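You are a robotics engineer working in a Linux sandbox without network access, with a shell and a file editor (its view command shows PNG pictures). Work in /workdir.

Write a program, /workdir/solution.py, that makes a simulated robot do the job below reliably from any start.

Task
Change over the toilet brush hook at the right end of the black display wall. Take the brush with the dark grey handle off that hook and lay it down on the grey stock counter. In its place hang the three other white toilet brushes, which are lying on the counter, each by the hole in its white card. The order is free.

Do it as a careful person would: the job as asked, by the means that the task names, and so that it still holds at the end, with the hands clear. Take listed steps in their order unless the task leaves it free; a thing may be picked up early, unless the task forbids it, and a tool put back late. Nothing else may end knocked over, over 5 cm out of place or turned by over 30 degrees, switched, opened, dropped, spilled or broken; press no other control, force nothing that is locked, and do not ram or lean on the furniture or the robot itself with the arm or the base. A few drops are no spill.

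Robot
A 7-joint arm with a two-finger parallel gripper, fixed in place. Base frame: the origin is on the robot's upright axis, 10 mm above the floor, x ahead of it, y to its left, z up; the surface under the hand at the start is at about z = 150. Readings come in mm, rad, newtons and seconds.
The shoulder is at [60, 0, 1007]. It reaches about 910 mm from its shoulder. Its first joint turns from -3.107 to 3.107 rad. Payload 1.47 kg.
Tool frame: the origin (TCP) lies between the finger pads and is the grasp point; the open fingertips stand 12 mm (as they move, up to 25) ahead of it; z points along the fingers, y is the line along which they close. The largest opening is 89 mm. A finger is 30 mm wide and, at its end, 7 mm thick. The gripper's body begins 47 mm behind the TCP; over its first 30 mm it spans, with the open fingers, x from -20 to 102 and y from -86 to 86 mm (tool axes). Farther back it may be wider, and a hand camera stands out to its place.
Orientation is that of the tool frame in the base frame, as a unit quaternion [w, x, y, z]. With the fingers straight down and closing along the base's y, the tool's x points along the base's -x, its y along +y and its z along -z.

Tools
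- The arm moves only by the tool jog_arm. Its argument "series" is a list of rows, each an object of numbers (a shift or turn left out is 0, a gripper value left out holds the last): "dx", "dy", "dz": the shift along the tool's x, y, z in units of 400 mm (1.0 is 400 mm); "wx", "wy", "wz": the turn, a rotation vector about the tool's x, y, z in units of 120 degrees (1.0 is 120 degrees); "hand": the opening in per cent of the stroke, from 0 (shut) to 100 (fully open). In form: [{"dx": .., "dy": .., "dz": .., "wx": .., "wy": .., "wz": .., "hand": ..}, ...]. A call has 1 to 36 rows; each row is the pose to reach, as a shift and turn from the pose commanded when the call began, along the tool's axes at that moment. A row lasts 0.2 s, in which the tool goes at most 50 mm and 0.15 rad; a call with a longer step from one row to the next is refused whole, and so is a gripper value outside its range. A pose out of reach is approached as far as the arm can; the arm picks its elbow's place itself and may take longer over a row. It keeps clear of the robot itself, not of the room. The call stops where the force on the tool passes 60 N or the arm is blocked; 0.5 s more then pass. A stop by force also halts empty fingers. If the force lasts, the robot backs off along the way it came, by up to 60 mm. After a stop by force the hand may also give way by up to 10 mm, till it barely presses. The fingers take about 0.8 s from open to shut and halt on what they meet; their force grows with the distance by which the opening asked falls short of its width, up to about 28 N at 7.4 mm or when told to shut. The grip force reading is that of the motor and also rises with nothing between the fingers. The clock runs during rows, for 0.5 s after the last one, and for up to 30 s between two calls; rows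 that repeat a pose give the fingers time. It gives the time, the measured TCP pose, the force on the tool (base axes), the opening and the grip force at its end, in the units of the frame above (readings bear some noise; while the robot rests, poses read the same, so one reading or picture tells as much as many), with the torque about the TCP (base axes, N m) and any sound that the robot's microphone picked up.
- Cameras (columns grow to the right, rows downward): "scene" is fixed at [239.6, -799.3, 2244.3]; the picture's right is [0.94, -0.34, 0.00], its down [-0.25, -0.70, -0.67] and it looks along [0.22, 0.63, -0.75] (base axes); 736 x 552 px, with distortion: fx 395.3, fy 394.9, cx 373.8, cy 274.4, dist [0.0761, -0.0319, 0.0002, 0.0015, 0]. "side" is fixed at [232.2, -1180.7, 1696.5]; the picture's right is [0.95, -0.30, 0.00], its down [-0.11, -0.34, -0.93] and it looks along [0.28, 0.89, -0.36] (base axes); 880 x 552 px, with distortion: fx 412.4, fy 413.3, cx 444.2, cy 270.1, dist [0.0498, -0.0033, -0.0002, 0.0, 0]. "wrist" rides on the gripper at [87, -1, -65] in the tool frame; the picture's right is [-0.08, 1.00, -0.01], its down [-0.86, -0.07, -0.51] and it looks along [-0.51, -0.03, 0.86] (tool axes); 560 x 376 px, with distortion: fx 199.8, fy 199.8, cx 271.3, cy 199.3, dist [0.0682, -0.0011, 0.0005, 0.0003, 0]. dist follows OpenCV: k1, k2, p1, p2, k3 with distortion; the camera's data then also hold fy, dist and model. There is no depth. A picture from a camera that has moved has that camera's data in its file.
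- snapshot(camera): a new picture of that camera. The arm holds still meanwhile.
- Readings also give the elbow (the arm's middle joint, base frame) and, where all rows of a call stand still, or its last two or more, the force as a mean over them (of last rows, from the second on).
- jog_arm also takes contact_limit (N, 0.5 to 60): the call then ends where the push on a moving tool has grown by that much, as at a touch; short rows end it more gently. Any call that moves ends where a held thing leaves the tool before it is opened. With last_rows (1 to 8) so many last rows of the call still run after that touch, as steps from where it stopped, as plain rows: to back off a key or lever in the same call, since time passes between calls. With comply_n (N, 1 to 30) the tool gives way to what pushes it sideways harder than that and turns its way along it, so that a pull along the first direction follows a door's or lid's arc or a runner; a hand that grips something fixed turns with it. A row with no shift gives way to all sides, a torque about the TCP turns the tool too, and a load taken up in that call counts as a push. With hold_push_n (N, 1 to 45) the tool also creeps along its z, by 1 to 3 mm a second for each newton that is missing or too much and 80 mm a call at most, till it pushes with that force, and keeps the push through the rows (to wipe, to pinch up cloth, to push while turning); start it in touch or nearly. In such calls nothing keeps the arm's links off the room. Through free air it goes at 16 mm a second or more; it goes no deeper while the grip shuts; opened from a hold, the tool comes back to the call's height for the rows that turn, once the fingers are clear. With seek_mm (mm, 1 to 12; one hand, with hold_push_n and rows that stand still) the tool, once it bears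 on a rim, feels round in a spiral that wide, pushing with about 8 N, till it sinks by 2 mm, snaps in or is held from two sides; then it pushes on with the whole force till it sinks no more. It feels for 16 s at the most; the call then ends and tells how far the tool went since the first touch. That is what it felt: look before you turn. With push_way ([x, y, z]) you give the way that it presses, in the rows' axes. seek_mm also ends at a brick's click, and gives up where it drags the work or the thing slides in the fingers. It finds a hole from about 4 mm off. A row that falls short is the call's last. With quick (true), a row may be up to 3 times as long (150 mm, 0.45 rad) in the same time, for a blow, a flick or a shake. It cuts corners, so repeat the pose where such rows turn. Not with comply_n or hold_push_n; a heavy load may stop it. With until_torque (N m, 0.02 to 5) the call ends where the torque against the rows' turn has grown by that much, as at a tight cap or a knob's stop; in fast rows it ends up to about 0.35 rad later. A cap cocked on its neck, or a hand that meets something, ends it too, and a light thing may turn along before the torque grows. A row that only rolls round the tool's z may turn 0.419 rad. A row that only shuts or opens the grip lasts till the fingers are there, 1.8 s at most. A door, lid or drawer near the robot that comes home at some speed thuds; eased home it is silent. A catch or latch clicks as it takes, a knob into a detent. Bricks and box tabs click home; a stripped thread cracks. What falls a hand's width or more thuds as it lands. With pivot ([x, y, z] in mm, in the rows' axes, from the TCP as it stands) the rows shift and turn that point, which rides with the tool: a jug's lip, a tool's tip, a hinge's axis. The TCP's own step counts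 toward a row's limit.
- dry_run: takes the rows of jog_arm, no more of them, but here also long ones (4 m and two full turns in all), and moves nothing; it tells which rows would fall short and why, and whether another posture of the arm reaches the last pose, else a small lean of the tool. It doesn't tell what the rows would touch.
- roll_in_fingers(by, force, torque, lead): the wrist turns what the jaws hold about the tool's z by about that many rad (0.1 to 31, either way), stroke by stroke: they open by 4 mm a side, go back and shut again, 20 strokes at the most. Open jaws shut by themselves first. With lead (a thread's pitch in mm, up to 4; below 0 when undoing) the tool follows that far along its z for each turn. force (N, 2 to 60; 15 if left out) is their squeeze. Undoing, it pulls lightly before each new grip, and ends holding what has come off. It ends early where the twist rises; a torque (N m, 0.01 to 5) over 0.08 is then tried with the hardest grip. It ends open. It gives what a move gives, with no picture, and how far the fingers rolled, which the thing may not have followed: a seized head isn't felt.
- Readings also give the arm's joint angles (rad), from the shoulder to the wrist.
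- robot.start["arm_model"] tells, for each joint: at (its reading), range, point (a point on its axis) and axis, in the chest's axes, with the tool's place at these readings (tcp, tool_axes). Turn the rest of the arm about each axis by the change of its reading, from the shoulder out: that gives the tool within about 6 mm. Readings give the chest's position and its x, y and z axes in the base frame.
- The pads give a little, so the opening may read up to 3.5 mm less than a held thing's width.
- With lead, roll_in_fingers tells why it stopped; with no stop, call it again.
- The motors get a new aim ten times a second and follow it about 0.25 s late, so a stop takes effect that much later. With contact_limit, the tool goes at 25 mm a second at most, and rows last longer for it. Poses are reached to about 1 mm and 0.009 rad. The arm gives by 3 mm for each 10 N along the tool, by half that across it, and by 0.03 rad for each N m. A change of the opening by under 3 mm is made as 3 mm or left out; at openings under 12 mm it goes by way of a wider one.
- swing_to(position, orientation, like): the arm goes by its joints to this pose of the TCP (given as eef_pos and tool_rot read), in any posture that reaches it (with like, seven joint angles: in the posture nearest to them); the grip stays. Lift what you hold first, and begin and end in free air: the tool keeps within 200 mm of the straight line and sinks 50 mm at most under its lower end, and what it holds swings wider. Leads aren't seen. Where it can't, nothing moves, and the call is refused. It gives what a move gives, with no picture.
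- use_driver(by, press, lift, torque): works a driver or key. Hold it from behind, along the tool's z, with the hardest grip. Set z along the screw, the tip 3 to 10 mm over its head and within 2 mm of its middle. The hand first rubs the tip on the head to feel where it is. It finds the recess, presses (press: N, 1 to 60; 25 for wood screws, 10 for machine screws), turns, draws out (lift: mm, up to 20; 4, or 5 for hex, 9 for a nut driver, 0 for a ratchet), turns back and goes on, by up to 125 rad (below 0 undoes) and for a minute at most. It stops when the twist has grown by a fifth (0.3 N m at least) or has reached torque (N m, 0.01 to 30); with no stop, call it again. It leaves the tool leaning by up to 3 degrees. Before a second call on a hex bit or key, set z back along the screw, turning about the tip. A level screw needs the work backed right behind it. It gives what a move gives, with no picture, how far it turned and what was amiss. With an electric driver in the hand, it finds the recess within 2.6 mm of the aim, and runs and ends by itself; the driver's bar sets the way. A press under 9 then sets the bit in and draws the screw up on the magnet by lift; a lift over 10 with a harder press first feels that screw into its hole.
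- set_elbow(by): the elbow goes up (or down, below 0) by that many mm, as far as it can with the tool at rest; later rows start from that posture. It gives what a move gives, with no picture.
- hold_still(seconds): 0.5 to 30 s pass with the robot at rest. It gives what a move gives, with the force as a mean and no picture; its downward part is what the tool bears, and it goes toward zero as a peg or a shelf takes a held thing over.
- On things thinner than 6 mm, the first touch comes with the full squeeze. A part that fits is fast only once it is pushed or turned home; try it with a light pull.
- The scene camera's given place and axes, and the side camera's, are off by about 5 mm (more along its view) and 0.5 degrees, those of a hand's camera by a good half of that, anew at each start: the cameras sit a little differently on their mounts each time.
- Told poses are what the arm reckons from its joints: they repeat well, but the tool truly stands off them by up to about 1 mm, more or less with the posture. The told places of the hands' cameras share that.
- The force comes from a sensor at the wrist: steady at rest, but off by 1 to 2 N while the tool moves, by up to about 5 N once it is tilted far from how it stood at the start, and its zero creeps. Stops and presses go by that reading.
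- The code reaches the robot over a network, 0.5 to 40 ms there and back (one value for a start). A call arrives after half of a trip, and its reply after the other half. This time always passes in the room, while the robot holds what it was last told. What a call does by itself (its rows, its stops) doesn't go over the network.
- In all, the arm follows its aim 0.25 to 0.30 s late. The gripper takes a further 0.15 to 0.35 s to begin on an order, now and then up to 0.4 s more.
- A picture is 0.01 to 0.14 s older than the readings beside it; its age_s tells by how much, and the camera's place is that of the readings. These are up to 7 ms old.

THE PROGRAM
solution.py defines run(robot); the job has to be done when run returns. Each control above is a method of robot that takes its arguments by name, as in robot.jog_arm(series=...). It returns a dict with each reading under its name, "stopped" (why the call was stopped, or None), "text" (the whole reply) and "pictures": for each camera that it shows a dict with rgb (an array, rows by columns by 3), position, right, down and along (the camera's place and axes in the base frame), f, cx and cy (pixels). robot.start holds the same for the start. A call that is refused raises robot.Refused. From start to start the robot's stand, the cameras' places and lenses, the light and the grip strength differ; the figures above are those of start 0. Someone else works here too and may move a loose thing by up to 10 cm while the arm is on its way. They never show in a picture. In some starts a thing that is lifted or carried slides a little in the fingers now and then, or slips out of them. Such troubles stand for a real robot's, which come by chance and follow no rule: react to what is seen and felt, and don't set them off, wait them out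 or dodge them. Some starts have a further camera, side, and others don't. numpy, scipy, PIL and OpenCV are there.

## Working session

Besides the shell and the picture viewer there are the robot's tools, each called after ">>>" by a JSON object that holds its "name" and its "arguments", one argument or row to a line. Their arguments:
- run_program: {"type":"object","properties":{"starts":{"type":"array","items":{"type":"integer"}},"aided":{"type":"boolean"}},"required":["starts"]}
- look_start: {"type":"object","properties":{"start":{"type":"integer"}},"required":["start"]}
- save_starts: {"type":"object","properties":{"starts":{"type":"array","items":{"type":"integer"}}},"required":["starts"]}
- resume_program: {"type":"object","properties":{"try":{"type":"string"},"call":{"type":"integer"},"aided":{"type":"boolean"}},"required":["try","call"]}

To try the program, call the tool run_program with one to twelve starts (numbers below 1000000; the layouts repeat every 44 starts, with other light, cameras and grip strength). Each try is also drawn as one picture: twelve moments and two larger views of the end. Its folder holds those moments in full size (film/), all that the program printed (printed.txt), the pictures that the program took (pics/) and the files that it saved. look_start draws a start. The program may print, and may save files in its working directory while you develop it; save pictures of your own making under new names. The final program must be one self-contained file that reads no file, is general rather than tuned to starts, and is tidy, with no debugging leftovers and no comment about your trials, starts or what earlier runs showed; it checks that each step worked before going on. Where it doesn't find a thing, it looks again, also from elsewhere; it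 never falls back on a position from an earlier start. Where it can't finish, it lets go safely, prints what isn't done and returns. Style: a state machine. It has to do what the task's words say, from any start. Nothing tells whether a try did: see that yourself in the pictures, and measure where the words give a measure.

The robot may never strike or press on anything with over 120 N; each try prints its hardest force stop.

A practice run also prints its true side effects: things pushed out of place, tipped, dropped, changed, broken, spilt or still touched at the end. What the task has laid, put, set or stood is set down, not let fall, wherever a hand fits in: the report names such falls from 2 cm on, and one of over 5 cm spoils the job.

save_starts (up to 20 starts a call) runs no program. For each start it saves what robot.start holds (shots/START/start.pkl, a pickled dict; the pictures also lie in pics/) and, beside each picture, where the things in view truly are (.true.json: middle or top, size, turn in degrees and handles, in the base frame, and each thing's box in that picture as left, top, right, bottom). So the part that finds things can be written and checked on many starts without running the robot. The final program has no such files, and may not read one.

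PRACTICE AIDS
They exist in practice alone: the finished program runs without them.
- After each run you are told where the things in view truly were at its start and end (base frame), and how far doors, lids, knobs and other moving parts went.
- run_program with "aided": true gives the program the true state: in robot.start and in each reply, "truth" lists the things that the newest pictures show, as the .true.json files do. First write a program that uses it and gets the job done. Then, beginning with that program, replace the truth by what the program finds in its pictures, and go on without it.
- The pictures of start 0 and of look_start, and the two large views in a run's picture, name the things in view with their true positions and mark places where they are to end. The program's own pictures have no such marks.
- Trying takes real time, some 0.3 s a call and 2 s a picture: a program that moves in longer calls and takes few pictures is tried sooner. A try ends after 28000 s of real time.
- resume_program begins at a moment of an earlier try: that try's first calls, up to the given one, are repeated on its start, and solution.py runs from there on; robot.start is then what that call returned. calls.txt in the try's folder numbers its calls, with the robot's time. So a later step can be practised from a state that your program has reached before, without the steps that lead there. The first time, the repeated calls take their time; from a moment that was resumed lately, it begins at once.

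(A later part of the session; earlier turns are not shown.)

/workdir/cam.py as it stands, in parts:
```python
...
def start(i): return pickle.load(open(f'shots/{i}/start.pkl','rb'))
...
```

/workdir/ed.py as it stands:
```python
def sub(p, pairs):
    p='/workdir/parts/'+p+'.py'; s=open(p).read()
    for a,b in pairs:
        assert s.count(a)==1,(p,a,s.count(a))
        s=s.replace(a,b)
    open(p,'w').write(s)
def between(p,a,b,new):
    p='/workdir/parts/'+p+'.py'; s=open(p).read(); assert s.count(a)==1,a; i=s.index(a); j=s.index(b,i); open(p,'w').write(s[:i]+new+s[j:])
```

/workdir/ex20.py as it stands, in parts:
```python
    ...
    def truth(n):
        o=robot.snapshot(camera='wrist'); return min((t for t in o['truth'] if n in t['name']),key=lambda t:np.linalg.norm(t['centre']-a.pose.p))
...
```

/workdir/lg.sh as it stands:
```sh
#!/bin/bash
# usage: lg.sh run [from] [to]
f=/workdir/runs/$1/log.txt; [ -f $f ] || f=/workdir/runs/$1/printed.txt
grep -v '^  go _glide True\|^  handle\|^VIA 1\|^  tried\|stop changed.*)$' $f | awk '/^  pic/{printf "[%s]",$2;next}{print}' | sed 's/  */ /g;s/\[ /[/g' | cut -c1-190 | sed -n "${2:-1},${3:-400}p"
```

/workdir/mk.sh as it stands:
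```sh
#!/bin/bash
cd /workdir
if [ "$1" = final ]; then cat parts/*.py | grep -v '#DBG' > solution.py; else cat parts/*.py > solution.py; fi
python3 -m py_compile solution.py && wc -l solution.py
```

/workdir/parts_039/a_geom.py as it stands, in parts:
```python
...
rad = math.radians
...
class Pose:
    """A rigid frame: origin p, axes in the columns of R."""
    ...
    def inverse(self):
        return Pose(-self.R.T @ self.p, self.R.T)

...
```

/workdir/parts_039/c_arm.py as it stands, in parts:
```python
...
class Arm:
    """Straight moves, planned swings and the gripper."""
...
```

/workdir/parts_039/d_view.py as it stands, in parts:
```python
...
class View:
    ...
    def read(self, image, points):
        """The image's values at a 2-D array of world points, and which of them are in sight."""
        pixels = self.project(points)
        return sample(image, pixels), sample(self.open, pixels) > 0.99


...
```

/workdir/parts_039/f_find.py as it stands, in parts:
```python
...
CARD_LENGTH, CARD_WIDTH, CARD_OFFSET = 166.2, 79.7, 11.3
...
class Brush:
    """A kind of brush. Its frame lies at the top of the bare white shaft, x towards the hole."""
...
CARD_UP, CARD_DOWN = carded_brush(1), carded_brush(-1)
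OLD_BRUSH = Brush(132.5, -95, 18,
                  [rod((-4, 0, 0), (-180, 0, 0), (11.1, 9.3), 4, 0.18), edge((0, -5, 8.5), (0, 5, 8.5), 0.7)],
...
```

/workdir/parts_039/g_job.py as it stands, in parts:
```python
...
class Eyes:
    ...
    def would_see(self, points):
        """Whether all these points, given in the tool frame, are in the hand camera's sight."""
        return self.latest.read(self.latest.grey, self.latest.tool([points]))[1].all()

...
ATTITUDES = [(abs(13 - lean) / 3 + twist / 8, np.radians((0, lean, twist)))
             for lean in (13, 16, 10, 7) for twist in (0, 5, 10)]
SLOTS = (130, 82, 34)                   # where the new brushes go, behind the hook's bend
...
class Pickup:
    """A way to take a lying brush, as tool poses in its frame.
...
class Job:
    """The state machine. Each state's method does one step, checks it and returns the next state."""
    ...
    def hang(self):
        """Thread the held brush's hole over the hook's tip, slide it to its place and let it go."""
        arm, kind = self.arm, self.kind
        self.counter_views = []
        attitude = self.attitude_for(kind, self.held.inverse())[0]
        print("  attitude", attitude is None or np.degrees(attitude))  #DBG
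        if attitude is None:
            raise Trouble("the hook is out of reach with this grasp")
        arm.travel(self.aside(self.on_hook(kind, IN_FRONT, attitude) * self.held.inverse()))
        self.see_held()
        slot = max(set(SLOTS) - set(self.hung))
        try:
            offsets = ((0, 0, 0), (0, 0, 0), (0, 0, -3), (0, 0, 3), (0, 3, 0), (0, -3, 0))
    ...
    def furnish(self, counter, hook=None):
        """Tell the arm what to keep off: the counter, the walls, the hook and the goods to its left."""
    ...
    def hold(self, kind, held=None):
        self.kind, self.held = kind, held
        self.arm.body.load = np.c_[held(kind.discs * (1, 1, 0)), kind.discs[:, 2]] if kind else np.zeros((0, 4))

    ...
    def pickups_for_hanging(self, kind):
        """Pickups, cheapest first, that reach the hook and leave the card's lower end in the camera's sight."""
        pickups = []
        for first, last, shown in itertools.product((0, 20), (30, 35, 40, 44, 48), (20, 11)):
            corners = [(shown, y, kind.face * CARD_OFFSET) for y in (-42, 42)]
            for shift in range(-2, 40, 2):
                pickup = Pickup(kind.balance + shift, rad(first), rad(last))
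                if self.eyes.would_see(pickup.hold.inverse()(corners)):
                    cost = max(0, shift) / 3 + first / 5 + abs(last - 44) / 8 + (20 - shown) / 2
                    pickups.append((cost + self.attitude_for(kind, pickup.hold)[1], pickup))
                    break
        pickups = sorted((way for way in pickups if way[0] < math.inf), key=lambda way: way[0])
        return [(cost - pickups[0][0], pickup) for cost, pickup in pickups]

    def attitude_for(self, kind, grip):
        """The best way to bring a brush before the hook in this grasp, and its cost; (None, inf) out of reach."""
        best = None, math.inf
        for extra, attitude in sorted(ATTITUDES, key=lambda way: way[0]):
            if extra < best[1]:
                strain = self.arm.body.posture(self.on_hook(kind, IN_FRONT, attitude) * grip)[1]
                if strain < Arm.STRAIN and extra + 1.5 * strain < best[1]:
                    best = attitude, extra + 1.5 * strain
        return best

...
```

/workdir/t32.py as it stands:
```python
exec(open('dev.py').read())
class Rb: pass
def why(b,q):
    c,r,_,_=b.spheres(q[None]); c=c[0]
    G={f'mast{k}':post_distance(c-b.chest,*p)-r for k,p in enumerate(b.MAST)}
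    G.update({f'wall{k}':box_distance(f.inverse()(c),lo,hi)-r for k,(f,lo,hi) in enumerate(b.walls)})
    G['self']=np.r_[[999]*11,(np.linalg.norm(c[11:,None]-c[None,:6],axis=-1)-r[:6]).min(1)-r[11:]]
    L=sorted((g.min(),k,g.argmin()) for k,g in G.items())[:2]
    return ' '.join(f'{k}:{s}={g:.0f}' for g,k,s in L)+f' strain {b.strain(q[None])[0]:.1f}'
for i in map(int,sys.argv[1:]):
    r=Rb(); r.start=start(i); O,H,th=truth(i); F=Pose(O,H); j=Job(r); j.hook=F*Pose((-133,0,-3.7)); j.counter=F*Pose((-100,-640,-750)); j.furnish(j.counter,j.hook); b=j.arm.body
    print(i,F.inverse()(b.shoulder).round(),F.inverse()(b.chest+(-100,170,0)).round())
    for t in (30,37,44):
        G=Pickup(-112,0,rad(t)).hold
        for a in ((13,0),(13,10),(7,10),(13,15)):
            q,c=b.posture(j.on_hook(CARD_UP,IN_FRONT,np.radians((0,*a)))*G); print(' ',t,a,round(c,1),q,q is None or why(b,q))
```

```bash
cd /workdir && ./lg.sh 039_start6 | head -120
```

```text
== SURVEY 0.0
[1][2][3][4][5]calib [0.73 0.51 2.53] [-0.04 0. 0.02] h 911.21 n [85, 110, 99, 62, 133, 137, 65, 120, 91, 78] res 0.1 arm 0.7
 lying True [657.8 285.7 921.3] [-1.3 0.6 48.8] [0.99, 0.99, 0.98] 0.34
 lying True [574.6 66.1 921.3] [-0.5 0.6 -131. ] [0.99, 0.99, 0.98] 0.32
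 lying False [638.3 -12.8 923.6] [1.3 -0.1 -131.1] [0.94, 0.98, 0.98] 0.27
counter [630.1 134.8 911.2] [0. 0. 49.]
== FIND_OLD 29.7
[6][7][8]hanging [('[144. 557.1 1519.9] [-0.6 1. 48.9]', 0.97)]
[9][10][11][12][13]old [146.9 552.8 1519.8] [0.8 0.5 48.9] 0.95 eye [149. 552.5 1656.3] [0. 0. 49.] hook [133.6 533.9 1656.6] [-0. 0.1 48.9] 0.98
== UNHOOK 76.2
[14] grip 19.4 [-0.7, -3.8, -0.1] 28.0
[15] held [0.95, 0.89] hole [188.6 1.1 159. ] d [-1. -1.3 -0.3] [0. -0.9 0.1] 19.4
 depth 23.670174556041104 [146.5 552.5 1523.7] [0.8 0.5 48.9]
[16] held [0.95, 0.89] hole [188.8 1.9 158.7] d [-1.1 -1.7 0.2] [0. -0.8 0. ] 19.4
== LAY_DOWN 103.2
[17][18][19][20] held [0.81, 0.89] hole [182.8 4.1 182.9] d [10. -2.2 -7.1] [0. 3. -0.4] 19.4
 place [743.7 -2. 929.2] [0. 0. 49.]
[21] held [0.93, 0.89] hole [188.9 3. 166.5] d [-6.1 0.4 0.5] [0. -4. 0.2] 19.4
 laid at -0.8 True [-0.9, -1.4, -0.3]
[22] old lies [806.1 68.6 921. ] [-0. 0.2 48.4] 0.9060283687943262
== MEASURE_HOOK 138.6
[23][24][25]hook [133. 531.2 1655.8] [0. 0. 49.] 0.98
 without 0 [132.8 531.3 1655.8] [0. 0. 49.]
 without 1 [133.8 533.7 1656.5] [0. 0. 49.]
 without 2 [132.8 529.3 1655.7] [0. 0.1 49. ]
== PICK 164.0
[26][27][28] lying True [657.8 286. 919.8] [-1.1 0.5 48.8] [0.99, 0.99, 0.98] 0.34
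 lying True [574.4 65.9 920.5] [-0.3 0.5 -131. ] [0.99, 0.99, 0.98] 0.32
 lying False [638.2 -13.1 923. ] [1.3 -0.1 -131.1] [0.96, 0.98, 0.98] 0.27
 take True [657.8 286. 919.8] [-1.1 0.5 48.8] 0/44/-2 True
[29] again [658.3 286.1 920. ] [-1.3 0.4 48.7] 0.96
[30] again [658.3 286.1 920.2] [-1.3 0.3 48.7] 0.88
 grip 18.4 [-0.3, -0.3, -0.3] 27.9
 rocked [-0.7, -1.3, -0.4] True [0.2 0.01 0.1 2.32 1.53 0.39 -1.91] [93.]
[31] held [0.93, 0.93, 0.95] hole [203.2 1.8 190.3] d [-0.2 -1.3 -0.4] [3.6 -0.5 -0.1] 18.4
== HANG 201.9
 attitude True
HANG: the hook is out of reach with this grasp
== LAY_DOWN 201.9
[32][33][34][35] held [0.77, 0.92, 0.95] hole [207.4 2.4 187.5] d [1.3 -0.6 -3.1] [1.1 -1.8 0.1] 18.4
[36][37][38] place [552.7 178.4 922.7] [0. 0. 49.]
[39] held [0.91, 0.92, 0.95] hole [205.2 2. 188.2] d [-1.2 0.2 0.1] [-0.5 0.5 -0. ] 18.4
 laid at -0.9 True [-0.6, -1.5, -0.3]
== PICK 244.9
[40][41][42] lying True [623.4 261.8 920.3] [-1.4 0.5 48.9] [0.98, 0.99, 0.98] 0.33
 lying True [574.5 65.9 920.9] [-0.3 0.6 -131. ] [0.99, 0.99, 0.98] 0.32
 lying False [638.1 -12.8 923.8] [1.1 0. -131.1] [0.97, 0.98, 0.98] 0.27
 take True [623.4 261.8 920.3] [-1.4 0.5 48.9] 0/44/-2 True
[43] again [624. 262. 920.2] [-1.5 0.5 49. ] 0.96
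[44] again [624.1 262. 920.4] [-1.5 0.4 49. ] 0.86
 grip 18.4 [0.4, -0.2, -0.7] 27.7
 rocked [-0.3, -1.4, -0.9] True [0.35 -0.11 -0.08 2.46 1.52 0.41 -1.95] [93.]
[45] held [0.93, 0.92, 0.95] hole [204.1 1.7 189.2] d [-0.2 -1.3 -1.9] [4.2 -1.2 -0. ] 18.4
== HANG 277.7
 attitude [0. 7. 10.]
[46] held [0.95, 0.93, 0.95] hole [200.3 2.5 190.7] d [-1.7 0.5 5. ] [0.1 1.9 -0.3] 18.4
 TIGHT jog 0 [1.56 -0.49 0.18 2.29 -2.43 1.14 2.33] None
[47] held [0.95, 0.93, 0.95] hole [199.2 2.4 191.3] d [-0.4 0.5 1.3] [0.2 0.6 -0.1] 18.4
 TIGHT jog 2 [1.56 -0.48 0.17 2.28 -2.44 1.14 2.34] None
 hole at [-45. 0.8 14.3] [-0.7, -3.7, -1.9]
 TIGHT jog 2 [1.52 -0.38 0.14 2.23 -2.51 1.15 2.4 ] None
[48] held [0.95, 0.93, 0.95] hole [198.7 3.1 191.9] d [0. -0.3 0. ] [-0.1 0.1 -0.1] 18.4
 hole at [-6.7 0.2 3.7] [-0.9, -3.3, -1.9]
[49] held [0.95, 0.93, 0.95] hole [199.1 2.7 191.6] d [0.1 0.2 0.1] [-0. -0.1 0. ] 18.4
 slid None [-0.8, -3.9, -1.6] [217.3 628.7 1657. ] [-0.2 -0.3 49. ]
 borne [-0.8, -3.6, 0.3] [128. -0.3 -3.9]
[50] hangs [120.2 0.4 -4.8] [0.98, 0.98, 0.95] [213. 622.2 1505.7] [-0.4 0.8 49.2]
== PICK 322.4
[51][52][53] lying True [574.4 66. 920.4] [-0.3 0.5 -131. ] [0.99, 0.99, 0.98] 0.32
 lying False [638.3 -13.1 922.6] [1.4 -0.1 -131.1] [0.94, 0.98, 0.98] 0.27
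 take True [574.4 66. 920.4] [-0.3 0.5 -131. ] 0/0/0 False
[54] again [573.8 66.7 920.3] [-0.7 0.5 -131. ] 0.96
[55] again [573.6 66.8 920.6] [-0.7 0.5 -131. ] 0.98
 grip 18.7 [-0.4, 0.2, -0.7] 28.3
 rocked [-0.4, 0.2, -0.7] True [0.28 0.53 -0.03 1.41 0.03 1.2 2.53] [93.]
[56] held [0.95] hole [270.1 1.1 8.7] d [0. 0.1 0.2] [0. -0.8 -0.3] 18.7
== LAY_DOWN 354.1
[57] held [0.95] hole [270.2 1.1 9.4] d [0. 0. 0.4] [-0. 0.3 0. ] 18.7
 place [588.2 203.1 922.7] [0. 0. 54.]
[58] held [0.73] hole [270. 0.6 6. ] d [0. -0.7 -1.3] [0. -1.1 0.3] 18.7
 laid at 0.6 True [-0.2, -0.2, -0.4]
== PICK 375.0
[59][60][61] lying True [653.3 290.6 920.7] [-1.3 0.6 53.5] [0.99, 0.99, 0.98] 0.34
 lying False [638.3 -12.9 923.6] [1.2 -0. -131.1] [0.98, 0.98, 0.98] 0.27
 take True [653.3 290.6 920.7] [-1.3 0.6 53.5] 0/44/-2 True
[62] again [653.8 290.9 920.5] [-1.5 0.6 53.5] 0.96
[63] again [653.7 291. 920.6] [-1.5 0.6 53.5] 0.87
 grip 18.4 [-0.5, -0.6, -0.4] 27.8
 rocked [-0.7, -1.3, -0.8] True [0.14 0.03 0.12 2.3 1.45 0.48 -1.93] [93.]
[64] held [0.94, 0.93, 0.95] hole [202.8 1.8 192.4] d [1. -1.1 -1.6] [6.1 -0.4 -0.1] 18.4
== HANG 405.4
 attitude True
HANG: the hook is out of reach with this grasp
== LAY_DOWN 405.4
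[65][66][67][68] held [0.85, 0.92, 0.95] hole [207.5 2.5 189.1] d [1.4 -0.9 -4.2] [1.1 -2.2 0.2] 18.4
 place [621.9 145.9 922.7] [0. 0. 54.]
[69] held [0.92, 0.93, 0.95] hole [206. 2.6 189.8] d [-0.6 -0.1 0.4] [-0.7 0.4 -0.1] 18.4
 laid at -1.1 True [-0.7, -1.1, -0.9]
== PICK 439.5
[70][71][72] lying True [690.4 229.9 921.3] [-1.5 0.7 52.7] [0.99, 0.99, 0.98] 0.3
 lying False [638.1 -12.8 924.1] [1.1 0. -131.1] [0.97, 0.98, 0.98] 0.27
 take True [690.4 229.9 921.3] [-1.5 0.7 52.7] 0/44/-2 True
[73] again [690.9 230.7 920.9] [-1.5 0.8 52.7] 0.96
[74] again [690.8 230.8 920.9] [-1.5 0.8 52.6] 0.88
 grip 18.7 [0.1, -0.3, -0.7] 28.0
 rocked [-0.5, -1.6, -1.5] True [-0.05 0.1 0.15 2.21 1.33 0.58 -1.92] [93.]
[75] held [0.96, 0.93, 0.95] hole [204. 2. 192.9] d [2.2 -1.1 -2.6] [5.6 -0.7 -0.1] 18.4
== HANG 470.7
 attitude True
HANG: the hook is out of reach with this grasp
== LAY_DOWN 470.7
[76][77][78][79] held [0.88, 0.92, 0.95] hole [209.5 1.8 188.6] d [1.5 -1.2 -5.4] [0.6 -2.8 0.5] 18.4
 place [595.3 99.4 922.7] [0. 0. 54.]
[80] held [0.9, 0.92, 0.95] hole [207.7 2.5 189.5] d [-0.8 0.1 0.6] [-0.5 0.5 -0.2] 18.4
 laid at -0.9 True [-0.4, -1.3, -0.9]
== PICK 504.4
[81][82][83] lying True [653.5 191.9 921.1] [-1.6 0.7 54. ] [0.99, 0.99, 0.98] 0.29
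 lying False [638.1 -12.6 924. ] [1. 0.2 -131.1] [0.99, 0.98, 0.98] 0.27
 take True [653.5 191.9 921.1] [-1.6 0.7 54. ] 0/44/-2 True
[84] again [654. 192.2 920.8] [-1.7 0.8 53.9] 0.96
```

```bash
cd /workdir && ./mk.sh && cat dev.py && python3 t32.py 6 4 21 24 31 37 38 2>&1 | cut -c1-150
```

```text
1455 solution.py
import glob,pickle,time,sys,os
for f in sorted(glob.glob('/workdir/parts/*.py')): exec(compile(open(f).read(),f,'exec'))
from cam import truth,start,grid
np.set_printoptions(precision=2,suppress=True,linewidth=200)
def lv(f,fix=None,opening=89):
    o=pickle.load(open(f,'rb')); n,p=list(o['pictures'].items())[0]
    T=pose_of({'eef_pos':o['pose'][0],'tool_rot':o['pose'][1]})
    if 'fix' in o and fix is None: fix=Pose(*o['fix'])
    v=View(p,fix,T,o.get('opening',opening)) if n=='wrist' else View(p)
    v.truth=o.get('truth'); return v
def orth(v,P,xr,yr,res,st=10,g=1):
    xs=np.arange(xr[0],xr[1],res); ys=np.arange(yr[1],yr[0],-res)
    uv=v.project(P(xs[None,:,None]*EX+ys[:,None,None]*EY)).astype(np.float32)
    return grid(cv2.remap(v.rgb,uv[...,0],uv[...,1],cv2.INTER_CUBIC)[:,:,::-1].clip(0,255).copy(),xr,yr,res,st,g)
6 [-586. -296. -652.] [-563.  -63. -652.]
  30 (13, 0) 30.9 [ 2.46 -0.57 -0.3   2.18 -2.05  1.39  1.69] mast0:7=-38 wall4:8=92 strain 0.0
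  30 (13, 10) 13.9 [ 2.37 -0.69 -0.3   2.25 -2.09  1.14  1.74] mast0:8=-11 mast1:13=89 strain 0.0
  30 (7, 10) 2.6 [ 2.74 -0.79 -0.6   2.29 -2.41  1.31  1.72] mast0:7=23 wall4:8=66 strain 0.4
  30 (13, 15) 12.5 [ 1.75 -0.67  0.    2.23 -2.03  0.7   1.95] mast0:8=-8 mast1:7=78 strain 0.0
  37 (13, 0) 24.4 [ 2.9  -0.71 -0.6   2.28 -2.37  1.63  1.63] mast0:7=-25 wall4:7=62 strain 2.8
  37 (13, 10) 10.6 [ 2.88 -0.88 -0.6   2.34 -2.44  1.45  1.64] mast0:8=2 wall4:8=66 strain 2.4
  37 (7, 10) 1.2 [ 2.65 -0.73 -0.6   2.32 -2.54  1.31  1.87] mast0:7=30 wall4:8=38 strain 0.1
  37 (13, 15) 7.4 [ 1.77 -0.65  0.    2.27 -2.24  0.8   2.14] mast0:8=4 wall4:8=73 strain 0.0
  44 (13, 0) 16.1 [ 2.8  -0.67 -0.6   2.32 -2.48  1.6   1.74] mast0:7=-13 wall4:8=35 strain 1.0
  44 (13, 10) 5.9 [ 2.76 -0.81 -0.6   2.37 -2.56  1.42  1.79] mast0:7=11 wall4:8=39 strain 0.6
  44 (7, 10) 4.7 [ 1.75 -0.5   0.    2.3  -2.51  1.12  2.35] wall4:8=13 mast0:6=19 strain 0.0
  44 (13, 15) 3.1 [ 2.72 -0.86 -0.6   2.39 -2.6   1.31  1.83] mast0:8=20 wall4:8=46 strain 0.3
4 [-462. -229. -657.] [-604.  -43. -657.]
  30 (13, 0) 4.5 [ 2.44 -0.94 -0.3   2.43 -2.19  2.09  1.32] mast0:7=14 wall4:7=68 strain 0.2
  30 (13, 10) 2.9 [ 1.67 -1.01  0.    2.46 -1.85  1.37  1.52] mast0:8=28 wall4:8=95 strain 1.6
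  30 (7, 10) 1.6 [ 1.39 -1.    0.    2.5  -1.98  1.12  1.7 ] mast0:8=66 wall4:8=66 strain 1.6
  30 (13, 15) 4.0 [ 1.54 -1.08  0.    2.48 -1.82  1.16  1.54] mast0:8=35 mast1:13=100 strain 3.6
  37 (13, 0) 2.2 [ 2.31 -0.96 -0.3   2.52 -2.28  1.99  1.38] mast0:7=27 wall4:7=46 strain 0.7
  37 (13, 10) 2.2 [ 1.58 -1.03  0.    2.53 -1.99  1.3   1.63] mast0:8=41 wall4:8=66 strain 2.2
  37 (7, 10) 1.9 [ 0.6  -1.08  0.3   2.49 -2.06  0.61  2.16] wall4:8=38 mast0:6=45 strain 1.7
  37 (13, 15) 4.1 [ 1.46 -1.09  0.    2.54 -1.98  1.1   1.68] mast0:8=47 wall4:8=73 strain 4.1
  44 (13, 0) 1.6 [ 1.62 -0.89  0.    2.54 -2.11  1.56  1.67] mast0:7=34 wall4:8=35 strain 1.0
  44 (13, 10) 2.9 [ 1.49 -1.03  0.    2.58 -2.14  1.27  1.76] wall4:8=39 mast0:8=57 strain 2.7
  44 (7, 10) 6.2 [ 0.67 -1.04  0.3   2.54 -2.24  0.8   2.31] wall4:8=13 mast0:6=50 strain 1.5
  44 (13, 15) 4.4 [ 1.39 -1.09  0.    2.59 -2.15  1.09  1.84] wall4:8=46 mast0:8=62 strain 4.4
21 [-454. -254. -660.] [-623.  -93. -660.]
  30 (13, 0) 1.2 [ 2.24 -0.83 -0.3   2.36 -2.13  2.06  1.39] mast0:7=29 wall4:7=73 strain 0.0
  30 (13, 10) 0.5 [ 1.58 -0.92  0.    2.41 -1.86  1.44  1.55] mast0:7=43 wall4:8=95 strain 0.5
  30 (7, 10) 0.4 [ 0.59 -1.    0.3   2.42 -1.79  0.7   1.87] mast0:6=47 wall4:8=66 strain 0.4
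  30 (13, 15) 1.3 [ 1.49 -0.99  0.    2.44 -1.85  1.27  1.56] mast0:8=54 wall4:8=101 strain 1.3
  37 (13, 0) 0.2 [ 2.14 -0.85 -0.3   2.45 -2.23  1.99  1.44] mast0:7=42 wall4:7=50 strain 0.1
  37 (13, 10) 0.6 [ 0.75 -1.02  0.3   2.44 -1.77  0.84  1.81] mast0:6=43 wall4:8=66 strain 0.6
  37 (7, 10) 0.6 [ 0.63 -0.98  0.3   2.47 -2.01  0.81  2.05] wall4:8=38 mast0:6=51 strain 0.4
  37 (13, 15) 1.6 [ 1.42 -1.    0.    2.5  -1.99  1.23  1.68] mast0:7=66 wall4:8=73 strain 1.6
  44 (13, 0) 0.6 [ 0.98 -0.84  0.3   2.46 -1.93  1.3   1.81] wall4:8=35 mast0:6=38 strain 0.2
  44 (13, 10) 0.9 [ 0.76 -1.01  0.3   2.49 -1.97  0.92  1.97] wall4:8=39 mast0:6=46 strain 0.7
  44 (7, 10) 5.4 [ 0.66 -0.95  0.3   2.52 -2.19  0.94  2.2 ] wall4:8=13 mast0:6=56 strain 0.7
  44 (13, 15) 1.9 [ 0.61 -1.08  0.3   2.5  -2.02  0.69  2.11] mast0:6=45 wall4:8=46 strain 1.9
24 [-500. -211. -657.] [-668.  -50. -657.]
  30 (13, 0) 0.4 [ 1.37 -0.91  0.    2.41 -1.86  1.4   1.55] mast0:7=71 wall4:7=83 strain 0.4
  30 (13, 10) 2.4 [ 1.14 -1.04  0.    2.45 -1.82  1.    1.59] mast0:8=93 wall4:8=95 strain 2.4
  30 (7, 10) 1.4 [ 0.91 -0.99  0.    2.47 -2.04  0.83  1.84] wall4:8=66 mast0:0=93 strain 1.4
  30 (13, 15) 3.9 [ 0.93 -1.09  0.    2.46 -1.8   0.72  1.64] mast0:0=93 wall4:8=101 strain 3.9
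  37 (13, 0) 0.5 [ 0.56 -1.01  0.3   2.44 -1.78  0.82  1.81] mast0:6=49 wall4:8=62 strain 0.5
  37 (13, 10) 2.5 [ 1.08 -1.05  0.    2.51 -2.    0.98  1.75] wall4:8=66 mast0:0=93 strain 2.5
  37 (7, 10) 1.2 [ 0.22 -1.05  0.3   2.44 -2.26  0.46  2.43] wall4:8=38 mast0:5=41 strain 1.0
  37 (13, 15) 3.8 [ 0.91 -1.09  0.    2.5  -2.03  0.74  1.85] wall4:8=73 mast0:0=93 strain 3.8
  44 (13, 0) 1.1 [ 0.57 -1.    0.3   2.49 -1.98  0.9   1.98] wall4:8=35 mast0:6=54 strain 0.6
  44 (13, 10) 2.8 [ 1.03 -1.04  0.    2.56 -2.19  1.    1.92] wall4:8=39 mast0:0=93 strain 2.6
  44 (7, 10) 5.5 [ 0.32 -1.01  0.3   2.51 -2.4   0.69  2.53] wall4:8=13 mast0:5=52 strain 0.8
  44 (13, 15) 3.6 [ 0.91 -1.08  0.    2.55 -2.25  0.81  2.04] wall4:8=46 mast0:0=93 strain 3.6
31 [-590. -317. -651.] [-603.  -84. -651.]
  30 (13, 0) 8.5 [ 2.79 -0.63 -0.6   2.16 -2.21  1.61  1.6 ] mast0:7=4 wall4:7=87 strain 0.9
  30 (13, 10) 2.7 [ 2.21 -0.61 -0.3   2.2  -2.09  1.14  1.78] mast0:7=21 mast1:7=92 strain 0.0
  30 (7, 10) 0.0 [ 2.08 -0.54 -0.3   2.2  -2.26  1.07  1.96] mast0:7=49 wall4:8=66 strain 0.0
  30 (13, 15) 0.6 [ 2.15 -0.66 -0.3   2.22 -2.12  1.    1.82] mast0:8=33 mast1:7=92 strain 0.0
  37 (13, 0) 4.7 [ 2.71 -0.6  -0.6   2.21 -2.32  1.59  1.69] mast0:7=13 wall4:8=62 strain 0.2
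  37 (13, 10) 0.8 [ 2.68 -0.76 -0.6   2.29 -2.41  1.41  1.71] mast0:7=33 wall4:8=66 strain 0.1
  37 (7, 10) 0.2 [ 1.64 -0.47  0.    2.22 -2.35  1.02  2.22] mast0:6=38 wall4:8=38 strain 0.0
  37 (13, 15) 0.1 [ 2.65 -0.82 -0.6   2.31 -2.44  1.3   1.74] mast0:8=46 wall4:8=73 strain 0.1
  44 (13, 0) 1.9 [ 2.62 -0.57 -0.6   2.26 -2.43  1.58  1.79] mast0:7=25 wall4:8=35 strain 0.1
  44 (13, 10) 0.3 [ 2.58 -0.7  -0.6   2.32 -2.53  1.4   1.85] wall4:8=39 mast0:7=41 strain 0.1
  44 (7, 10) 4.7 [ 1.63 -0.43  0.    2.26 -2.49  1.15  2.33] wall4:8=13 mast0:6=40 strain 0.0
  44 (13, 15) 0.0 [ 2.08 -0.6  -0.3   2.31 -2.46  1.12  2.12] mast0:7=43 wall4:8=46 strain 0.0
37 [-492. -295. -655.] [-646. -120. -655.]
  30 (13, 0) 0.0 [ 1.55 -0.62  0.    2.24 -1.87  1.54  1.64] mast0:7=51 wall4:7=89 strain 0.0
  30 (13, 10) 0.0 [ 1.45 -0.76  0.    2.32 -1.88  1.26  1.68] mast0:7=62 wall4:8=95 strain 0.0
  30 (7, 10) 0.0 [ 1.29 -0.73  0.    2.36 -2.04  1.15  1.84] wall4:8=66 mast0:6=92 strain 0.0
  30 (13, 15) 0.1 [ 1.36 -0.83  0.    2.35 -1.88  1.09  1.71] mast0:7=73 wall4:8=101 strain 0.1
  37 (13, 0) 0.0 [ 1.51 -0.62  0.    2.32 -2.    1.53  1.72] mast0:7=61 wall4:8=62 strain 0.0
  37 (13, 10) 0.0 [ 1.41 -0.76  0.    2.39 -2.03  1.26  1.8 ] wall4:8=66 mast0:7=70 strain 0.0
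  37 (7, 10) 0.2 [ 1.25 -0.72  0.    2.41 -2.2   1.2   1.97] wall4:8=38 mast0:0=93 strain 0.0
  37 (13, 15) 0.0 [ 1.33 -0.82  0.    2.41 -2.05  1.11  1.85] wall4:8=73 mast0:7=79 strain 0.0
  44 (13, 0) 0.5 [ 1.46 -0.62  0.    2.38 -2.13  1.54  1.81] wall4:8=35 mast0:6=69 strain 0.0
  44 (13, 10) 0.2 [ 0.85 -0.8   0.3   2.4  -2.06  1.01  2.07] wall4:8=39 mast0:6=49 strain 0.0
  44 (7, 10) 4.7 [ 0.77 -0.72  0.3   2.42 -2.26  1.07  2.26] wall4:8=13 mast0:6=68 strain 0.0
  44 (13, 15) 0.0 [ 0.75 -0.86  0.3   2.42 -2.12  0.84  2.19] wall4:8=46 mast0:6=52 strain 0.0
38 [-468. -245. -646.] [-613.  -62. -646.]
  30 (13, 0) 3.3 [ 2.33 -0.88 -0.3   2.42 -2.13  2.02  1.42] mast0:7=18 wall4:7=75 strain 0.0
  30 (13, 10) 1.2 [ 1.61 -0.96  0.    2.46 -1.86  1.35  1.58] mast0:8=38 wall4:8=95 strain 1.0
  30 (7, 10) 0.7 [ 0.63 -1.03  0.3   2.45 -1.85  0.6   1.97] mast0:6=45 wall4:8=66 strain 0.7
  30 (13, 15) 2.1 [ 1.5  -1.03  0.    2.48 -1.84  1.15  1.6 ] mast0:8=42 wall4:8=101 strain 2.1
  37 (13, 0) 1.4 [ 2.22 -0.89 -0.3   2.5  -2.23  1.94  1.47] mast0:7=30 wall4:7=52 strain 0.5
  37 (13, 10) 1.4 [ 1.54 -0.97  0.    2.53 -2.    1.31  1.69] mast0:7=49 wall4:8=66 strain 1.4
  37 (7, 10) 1.0 [ 0.69 -1.    0.3   2.5  -2.07  0.75  2.15] wall4:8=38 mast0:6=49 strain 0.8
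  37 (13, 15) 2.5 [ 1.44 -1.04  0.    2.54 -2.01  1.12  1.74] mast0:8=54 wall4:8=73 strain 2.5
  44 (13, 0) 1.2 [ 1.59 -0.82  0.    2.53 -2.12  1.58  1.73] wall4:8=35 mast0:7=38 strain 0.8
  44 (13, 10) 1.6 [ 0.81 -1.04  0.3   2.53 -2.01  0.84  2.06] wall4:8=39 mast0:6=46 strain 1.4
  44 (7, 10) 5.8 [ 0.74 -0.96  0.3   2.55 -2.24  0.91  2.29] wall4:8=13 mast0:6=53 strain 1.2
  44 (13, 15) 2.9 [ 0.65 -1.11  0.3   2.53 -2.09  0.62  2.22] wall4:8=46 mast0:6=46 strain 2.9
```

```bash
cd /workdir && ./lg.sh 039_start214 | grep -v "lying\|again\|without" | cut -c1-150 | head -90; cat t29.py
```

```text
== SURVEY 0.0
[1][2][3][4][5]calib [2.03 2.71 1.47] [0.03 0.08 -0.19] h 903.88 n [67, 91, 74, 51, 124, 134, 91, 89, 86, 84] res 0.08 arm 0.8
counter [456. -377.4 903.9] [0. 0. 5.1]
== FIND_OLD 29.2
[6][7][8]hanging [('[393.4 280.3 1512.9] [-0.9 1.3 5.1]', 0.95)]
[9][10][11][12][13]old [392.5 277.2 1513.2] [0.8 0.3 5.1] 0.9 eye [393.5 275.3 1649.7] [0. 0. 5.1] hook [371.1 273.1 1650.1] [-0. -0.1 5. ] 0.98
== UNHOOK 84.5
[14] grip 19.6 [-0.5, -1.4, 1.2] 28.2
[15] held [0.96, 0.89] hole [199.4 0. 146.8] d [0. -0.9 -0.9] [0. -0.4 0.2] 19.6
 depth 23.38370442782474 [393. 277.7 1516.5] [0.8 0.5 5.1]
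[16] held [0.96, 0.89] hole [197.3 0.7 144.3] d [-3.1 -1.3 -0.5] [0. -0.5 0.1] 19.6
== LAY_DOWN 109.2
[17][18][19][20] held [0.91, 0.0] hole [249.4 1.3 23.5] d [11. -1.9 0.4] [0. -34.9 0. ] 19.6
 held [0.86] hole [238.4 1. 25.7] d [2.2 -2. -6. ] [-0. -34.4 0.2] 19.6
 place [447.9 -607. 921.9] [-10. 0. 10.1]
[21] held [0.59] hole [193. 2.2 -112.7] d [-3.9 2.3 4.6] [0.2 -35.9 -0.9] 19.6
 SHORT [-48.48 -43.09 -32.55] [-0.01 -0. -0. ] [-0.68 1.1 -0.39 0.47 -0.28 1.76 -1.06]
 laid at 36.3 False [0.3, 0.6, -1.4]
 SHORT [-45.33 -41.07 -28. ] [-0.01 0.01 -0. ] [-0.7 1.15 -0.39 0.4 -0.26 1.78 -1.07]
 laid at 31.2 False [0.1, 0.6, -1.5]
 SHORT [-43.32 -40.92 -24.91] [-0. 0.01 -0. ] [-0.7 1.15 -0.4 0.4 -0.26 1.77 -1.07]
 laid at 27.6 False [0.1, 0.3, -1.3]
LAY_DOWN: the brush does not come to rest on the counter's top
== LAY_DOWN 140.2
[22][23][24][25] held [0.71, 0.39] hole [197.2 0.1 -105.9] d [-0.3 -1. -1.2] [-0. 1.7 0.8] 19.2
 held [0.71] hole [197.4 0.2 -106.3] d [0. -0.9 -1.3] [-0. 1.6 0.7] 19.2
[26][27][28]LAY_DOWN: there is no room on the counter
== LAY_DOWN 168.4
[29][30][31][32] held [0.87, 0.5] hole [192.6 -13.4 -108.3] d [-2.4 0.7 -3.4] [0. -1.9 3.2] 18.1
[33][34][35]LAY_DOWN: there is no room on the counter
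== LAY_DOWN 195.3
[36][37][38][39] held [0.14, 0.5] hole [187.9 12.4 -55.9] d [-30. -1.5 5.6] [0.1 11.6 -5.7] 14.1
 held [0.93] hole [166.7 1.5 -138.9] d [-0.1 -0.6 -0.3] [-0.3 -10.2 -3.6] 14.1
[40][41][42] place [412.7 -568. 921.9] [-10. 0. 30.1]
[43] held [0.94] hole [139.8 -0.2 -161.2] d [-0.7 -0.2 3.9] [0. -7.8 0.5] 14.1
 laid at 31.6 True [-0.6, 0.6, 2.3]
 laid at 31.6 True [-0.6, 0.6, 2.1]
 laid at 31.6 True [-0.5, 0.7, 2.4]
[44] old lies [483.5 -506. 924.2] [-0. -0.4 43.8] 0.9428571428571428
== MEASURE_HOOK 244.7
[45][46][47]hook [370.7 273. 1650. ] [-0. -0. 5.] 0.98
== PICK 264.1
 take True [577. -269.3 914. ] [-1.3 0.5 4.9] 0/48/12 True
 grip 18.9 [0.0, -0.2, 0.7] 28.2
 rocked [-0.2, -1.2, -2.1] True [-0.32 -0.12 -0.47 2.48 1.49 0.62 -2.14] [89.]
[53] held [0.92, 0.89, 0.95] hole [177.9 1. 197.2] d [1.1 -0.9 -1.5] [3.6 0.5 -0. ] 18.9
== HANG 301.0
 attitude [0. 13. 0.]
REFUSED [0.78 -0.96 -0.02 2.4 -1.81 1.41 1.35] [1.04 -0.99 0.3 2.6 -1.94 1.55 1.63]
VIA 2 lack 0 off 0.18 [70. 27.] [0.78 -0.96 -0.02 2.4 -1.81 1.41 1.35] [1.04 -0.99 0.3 2.6 -1.94 1.55 1.63]
[54] held [0.94, 0.82, 0.93] hole [188.9 1.2 175.3] d [-8.2 0.5 2.9] [-0.1 -4.5 0.2] 18.9
[55] held [0.91, 0.95] hole [189.1 1.7 174.7] d [-0.3 -0.1 0. ] [-0. -0.1 -0.1] 18.9
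 hole at [-46.4 -1.4 14. ] [-0.5, -1.3, -1.4]
[56] held [0.91, 0.95] hole [189.1 1.3 174.2] d [-0.3 0.1 -0.4] [-0.1 -0.1 0.1] 18.9
 hole at [-6.9 1.1 3.5] [-0.5, -1.4, -1.2]
[57] held [0.91, 0.95] hole [189.5 1.1 174.7] d [0.6 -0.1 0.1] [0. 0. 0.1] 18.9
 slid None [-0.7, -1.4, -1.1] [499.9 284.6 1650.4] [0. -0.1 5. ]
 borne [-0.8, -1.1, 2.7] [129.2 0.5 -3.5]
[58] hangs [120.2 1. -4.2] [0.98, 0.98, 0.95] [491.9 282.8 1500.7] [-0.8 0.6 5.3]
== PICK 353.7
 take True [319.4 -359.4 914.2] [-0.8 0.5 -174. ] 0/44/22 True
 grip 19.2 [0.2, -0.1, 0.6] 27.8
 rocked [0.1, 0.8, -1.0] True [-0.35 0.77 -0.27 1.17 -0.36 1.9 2.42] [40.]
[64] held [0.63, 0.42, 0.45] hole [172.1 -5.1 175.4] d [-8.8 -1.1 -0.7] [3.8 1.9 1.4] 19.2
 held [0.86] hole [213.7 -0.2 141.4] d [2.7 0. -4.7] [-0. -11.1 0. ] 19.2
 laid at -0.4 True [0.0, 1.2, 1.7]
PICK: the brush tips in the fingers
== PICK 402.1
 take True [317.8 -355.2 914.3] [-0.8 0.5 -175. ] 0/44/22 True
 grip 19.2 [0.2, 0.1, 0.2] 27.5
 rocked [0.5, 1.3, -1.2] True [-0.36 0.77 -0.26 1.17 -0.35 1.92 2.44] [43.]
[70] held [0.86, 0.29, 0.38] hole [138.1 -3.2 168.5] d [-36.2 -0.9 6.5] [-1.6 7.7 1. ] 19.2
 held [0.91] hole [203.3 -0.2 152.8] d [0. 0.2 -2. ] [0. -6.9 0. ] 19.2
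 laid at -0.2 True [0.1, 1.0, 1.2]
PICK: the brush tips in the fingers
== PICK 452.3
 take True [317.4 -351.7 914.1] [-1.2 0.6 -176. ] 0/44/22 True
 grip 19.2 [0.5, 0.1, 0.2] 28.0
 rocked [0.2, 1.0, -1.0] True [-0.4 0.77 -0.21 1.16 -0.36 1.93 2.46] [46.]
[76] held [0.85, 0.0, 0.63] hole [216.4 0.1 141.4] d [4.8 -0.3 -3.8] [2.4 -11.3 0.3] 19.2
 held [0.94] hole [203.2 0.1 152.9] d [0. -0.2 -1.4] [-0. -6.8 0. ] 19.2
 laid at -0.4 True [-0.1, 1.3, 1.2]
PICK: the brush tips in the fingers
== PICK 493.6
 take True [315.3 -347.5 913.4] [-1.2 0.4 -177.3] 0/44/22 True
 grip 19.2 [-0.2, 0.0, 0.5] 27.8
 rocked [0.4, 1.1, -0.9] True [-0.37 0.79 -0.26 1.14 -0.33 1.94 2.45] [44.]
[82] held [0.9, 0.07, 0.62] hole [172.9 -0.8 150.6] d [-25.2 0.1 -1.4] [-3.9 -2.4 0. ] 19.2
 held [0.83] hole [210.9 -0.4 141.8] d [0. 0.1 -1.9] [-0. -9.9 0.1] 19.2
 laid at -0.2 True [0.4, 1.2, 1.4]
exec(open('dev.py').read())
import io,contextlib
class Rb: pass
e=np.array([15,0,15.])
def g(x,t,dz=1.5): R=facing(0,t); return Pose(np.array([x,0,dz])-R@e,R)
for i in map(int,sys.argv[1:]):
    r=Rb(); r.start=start(i); O,H,th=truth(i); F=Pose(O,H); j=Job(r); j.hook=F*Pose((-133,0,-3.7)); j.counter=F*Pose((-100,-640,-750)); j.furnish(j.counter,j.hook)
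    vis=[]
    for t in (45,50,55,60):
        G=g(-110,rad(t)); vis.append(max([x for x in range(-40,160,2) if j.eyes.would_see(G.inverse()([(x,y,11.3) for y in (-42,42)]))],default=-99))
    cost=[]
    for t in (40,45,50,55,60):
        G=g(-110,rad(t)); c=[(j.arm.body.posture(j.on_hook(CARD_UP,IN_FRONT,a)*G)[1],ex) for ex,a in ATTITUDES[::4]]; b=min(c,key=sum)
        cost.append(f"{b[0]:.1f}+{b[1]:.0f}/{j.arm.body.posture(j.on_hook(CARD_UP,130)*G)[1]:.1f}")
    print(i,vis,*cost,flush=True)
```

```bash
cd /workdir && cat > t33.py <<'E'
exec(open('dev.py').read())
class Rb: pass
for i in range(60):
    r=Rb(); r.start=start(i); j=Job(r); o=f'{i:2d} '
    for kind in (CARD_UP,CARD_DOWN):
        for first,last in ((0,35),(0,40),(0,44),(0,48),(20,44)):
            s=[]
            for shown in (20,11):
                corners = [(shown, y, kind.face * CARD_OFFSET) for y in (-42, 42)]
                s.append(next((sh for sh in range(-10,60,2) if j.eyes.would_see(Pickup(kind.balance+sh,rad(first),rad(last)).hold.inverse()(corners))),99))
            o+=f'{s[0]:3d}/{s[1]:<3d}'
        o+=' | '
    if int(o.split()[3].split('/')[0])>0: print(o)
E
python3 t33.py
```

```text
 1  38/30  32/22  24/16  16/6   24/14  |  20/10   8/0   -2/-10-10/-10 -2/-10 | 
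 2  36/26  28/20  22/14  14/4   20/12  |  18/8    6/-2  -4/-10-10/-10 -4/-10 | 
 3  24/16  16/6    6/-4  -6/-10  2/-6  |   2/-6 -10/-10-10/-10-10/-10-10/-10 | 
 4  26/16  16/8    6/-2  -6/-10  4/-6  |   4/-6 -10/-10-10/-10-10/-10-10/-10 | Traceback (most recent call last):
  File "/workdir/t33.py", line 13, in <module>
    if int(o.split()[3].split('/')[0])>0: print(o)
       ~~~^^^^^^^^^^^^^^^^^^^^^^^^^^^^
ValueError: invalid literal for int() with base 10: '|'
```

```bash
cd /workdir && sed -i "s|o+=f'{s\[0\]:3d}/{s\[1\]:<3d}'|o+=f'{s[0]:3d}/{s[1]:<3d} '|; s|\[0\])>0: print|[0])>12: print|" t33.py && python3 t33.py
```

```text
 1  38/30   32/22   24/16   16/6    24/14   |  20/10    8/0    -2/-10 -10/-10  -2/-10  | 
 2  36/26   28/20   22/14   14/4    20/12   |  18/8     6/-2   -4/-10 -10/-10  -4/-10  | 
 7  34/26   28/18   20/12   12/2    20/10   |  16/6     6/-4   -6/-10 -10/-10  -6/-10  | 
 8  44/34   38/28   32/22   24/16   32/22   |  26/16   16/8     8/-2   -4/-10   8/-2   | 
10  32/24   26/16   18/8     8/-2   16/6    |  12/4     2/-8  -10/-10 -10/-10 -10/-10  | 
11  38/30   32/24   26/18   18/8    26/16   |  20/12   12/2     2/-8  -10/-10   0/-8   | 
14  40/30   32/24   24/16   16/6    22/14   |  18/10    8/-2   -4/-10 -10/-10  -6/-10  | 
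15  50/42   46/36   40/32   34/24   40/30   |  32/24   24/16   16/6     6/-4   14/6    | 
17  34/26   26/18   18/8     8/-2   16/6    |  12/4     0/-8  -10/-10 -10/-10 -10/-10  | 
20  32/24   26/16   18/8     8/-2   16/6    |  12/4     2/-8  -10/-10 -10/-10 -10/-10  | 
22  36/26   28/18   18/10    8/-2   16/8    |  14/4     2/-8  -10/-10 -10/-10 -10/-10  | 
23  36/26   28/18   20/12   10/2    18/10   |  16/6     4/-6   -8/-10 -10/-10 -10/-10  | 
24  36/26   28/18   18/10    8/0    16/8    |  14/4     2/-8  -10/-10 -10/-10 -10/-10  | 
26  36/26   28/20   20/12   12/2    20/10   |  16/6     6/-4   -6/-10 -10/-10  -8/-10  | 
28  36/28   28/20   20/10   10/0    18/8    |  14/6     2/-6  -10/-10 -10/-10 -10/-10  | 
30  32/22   24/14   16/6     6/-2   14/6    |  12/2     0/-8  -10/-10 -10/-10 -10/-10  | 
31  32/22   24/14   16/6     6/-4   14/4    |  12/2     0/-10 -10/-10 -10/-10 -10/-10  | 
32  34/24   26/18   18/10    8/0    16/8    |  14/4     2/-6  -10/-10 -10/-10 -10/-10  | 
34  48/38   42/34   36/28   30/20   36/28   |  30/22   22/12   12/4     2/-8   12/2    | 
36  48/38   42/34   38/28   30/22   36/28   |  30/22   22/14   14/4     4/-6   14/4    | 
37  36/26   28/20   20/12   12/2    20/10   |  16/8     6/-4   -6/-10 -10/-10  -8/-10  | 
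38  46/36   40/30   34/24   26/18   32/24   |  28/18   18/10    8/0    -2/-10   8/-2   | 
40  32/24   24/14   14/6     2/-6   10/2    |  10/0    -4/-10 -10/-10 -10/-10 -10/-10  | 
41  34/24   26/18   18/10    8/0    16/8    |  14/4     2/-8  -10/-10 -10/-10 -10/-10  | 
44  44/34   38/28   30/22   22/14   30/20   |  24/16   14/6     4/-4   -8/-10   4/-6   | 
50  40/30   32/24   26/16   16/6    24/14   |  20/10    8/0    -2/-10 -10/-10  -4/-10  | 
51  44/34   38/28   30/22   24/14   30/20   |  24/16   16/6     6/-2   -6/-10   6/-4   | 
52  42/34   36/26   30/20   20/12   28/18   |  24/14   14/4     4/-6  -10/-10   2/-8   | 
58  32/24   24/16   16/6     4/-4   14/4    |  12/2     0/-10 -10/-10 -10/-10 -10/-10  | 
```

```bash
cd /workdir && cat > /tmp/e.py <<'E'
import sys; sys.path.insert(0,'/workdir')
from ed import *
sub('f_find',[("OLD_BRUSH = Brush(132.5, -95, 18,","OLD_BRUSH = Brush(132.5, -130, 17,")])
sub('g_job',[
("for twist in (0, 5, 10)]","for twist in (0, 5, 10, 15)]"),
("attitude = self.attitude_for(kind, self.held.inverse())[0]","attitude = self.attitude_for(kind, self.held.inverse(), Arm.STRAIN + 1.5)[0]"),
("""                    cost = max(0, shift) / 3 + first / 5 + abs(last - 44) / 8 + (20 - shown) / 2
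                    pickups.append((cost + self.attitude_for(kind, pickup.hold)[1], pickup))""",
"""                    cost = (max(0, shift) / 7) ** 2 + first / 5 + abs(last - 44) / 8 + (20 - shown) / 3
                    pickups.append((cost + self.attitude_for(kind, pickup.hold, Arm.STRAIN - 1.5)[1], pickup))"""),
("    def attitude_for(self, kind, grip):","    def attitude_for(self, kind, grip, most_strain):"),
("if strain < Arm.STRAIN and extra","if strain < most_strain and extra"),
])
E
python3 /tmp/e.py; cat > t34.py <<'E'
exec(open('dev.py').read())
class Rb: pass
for i in map(int,sys.argv[1:]):
    r=Rb(); r.start=start(i); O,H,th=truth(i); F=Pose(O,H); j=Job(r); j.hook=F*Pose((-133,0,-3.7)); j.counter=F*Pose((-100,-640,-750)); j.furnish(j.counter,j.hook); b=j.arm.body
    for kind in (CARD_UP,CARD_DOWN):
        t=time.time(); P=j.pickups_for_hanging(kind)
        print(i,kind.face,round(time.time()-t,1),' '.join(f"{c:.1f}:"+"/".join(str(round(v)) for v in [math.degrees(math.asin(g.R[0, 2])) for g in (p.close, p.hold)] + [p.close((15, 0, 15))[0] - kind.balance]) for c,p in P[:9]))
E
python3 t34.py 0 6 4 38 15 8 31 50
```

```text
0 1 1.0 0.0:0/44/-2 1.6:0/48/-2 1.8:0/40/10 2.8:0/40/0 3.0:0/44/-2 4.4:20/44/-6 4.5:20/40/2 4.6:0/48/-2 6.3:0/35/12
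0 -1 0.8 0.0:0/40/-2 0.1:0/44/-2 0.6:0/35/-2 1.7:0/48/-2 2.5:0/30/8 3.0:0/40/-2 3.1:0/44/-2 3.6:0/35/-2 4.0:20/40/-6
6 1 4.2 0.0:0/44/-2 0.2:0/48/-2 0.8:0/40/-2 1.3:0/35/2 3.0:0/44/-2 3.2:0/48/-2 3.8:0/40/-2 4.3:0/35/-2 4.8:20/44/-6
6 -1 4.1 0.0:0/44/-2 1.3:0/40/-2 1.5:0/48/-2 2.2:0/35/-2 3.0:0/44/-2 4.3:0/40/-2 4.5:0/48/-2 5.0:0/30/-2 5.2:0/35/-2
4 1 2.8 0.0:0/44/6 3.0:0/44/-2 3.3:0/48/-2 4.1:0/40/8 4.4:0/40/16 5.6:20/44/0 6.3:0/48/-2 8.3:20/40/10 8.3:20/40/0
4 -1 3.8 0.0:0/40/-2 0.1:0/44/-2 0.7:0/35/4 3.0:0/40/-2 3.1:0/44/-2 3.1:0/48/-2 3.6:0/35/-2 4.4:0/30/4 4.8:0/30/14
38 1 0.5 0.0:0/48/18 3.9:20/48/12 4.0:0/48/26 4.2:0/44/24 8.4:20/48/22 8.9:20/44/20 11.3:0/40/30 12.9:0/44/34 14.6:20/44/28
38 -1 2.5 0.0:0/44/8 2.3:0/48/-2 2.4:0/44/0 4.3:0/40/10 5.2:20/44/4 5.3:0/48/-2 5.3:0/40/18 8.4:20/44/-6 8.5:20/40/4
15 1 0.2 0.0:0/48/24 4.2:20/48/20 8.6:0/44/32 8.8:0/48/34 10.1:20/44/26 10.1:20/48/28 14.7:0/40/36 18.7:20/40/32
15 -1 0.6 0.0:0/48/6 1.5:0/44/6 2.9:0/48/-2 3.0:0/44/16 4.2:20/48/0 5.7:20/44/10 5.8:20/44/2 6.5:0/40/16 7.8:20/48/-6
8 1 0.4 0.0:0/48/16 3.2:0/48/24 3.4:20/48/10 3.8:0/44/22 7.4:20/48/20 7.8:20/44/18 10.4:0/40/28 11.8:0/44/32 14.4:20/40/24
8 -1 0.7 0.0:0/44/8 0.7:0/48/-2 2.2:0/44/-2 3.5:0/40/8 3.7:0/48/-2 4.1:20/44/4 4.4:0/40/16 5.6:20/48/-6 6.7:20/44/-6
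31 1 2.5 0.0:0/48/6 1.9:0/44/6 3.2:0/44/16 3.2:0/48/-2 4.5:20/48/0 5.6:0/40/14 6.1:20/44/0 6.4:20/44/10 7.6:20/48/-6
31 -1 3.0 0.0:0/44/-2 0.7:0/40/0 1.5:0/48/-2 3.0:0/44/-2 3.7:0/40/-2 4.2:20/44/-6 4.4:0/35/12 4.5:0/48/-2 4.7:0/35/2
50 1 3.5 0.0:0/48/6 1.1:0/48/16 3.7:0/44/16 5.5:20/48/0 5.5:20/48/10 7.0:20/44/10 9.2:0/44/26 11.3:0/40/24 11.5:20/44/20
50 -1 4.2 0.0:0/44/-2 1.5:0/48/-2 2.0:0/40/8 3.0:0/44/-2 4.1:0/40/0 4.5:0/48/-2 5.4:20/44/-6 5.7:20/40/2 7.0:0/35/10
```

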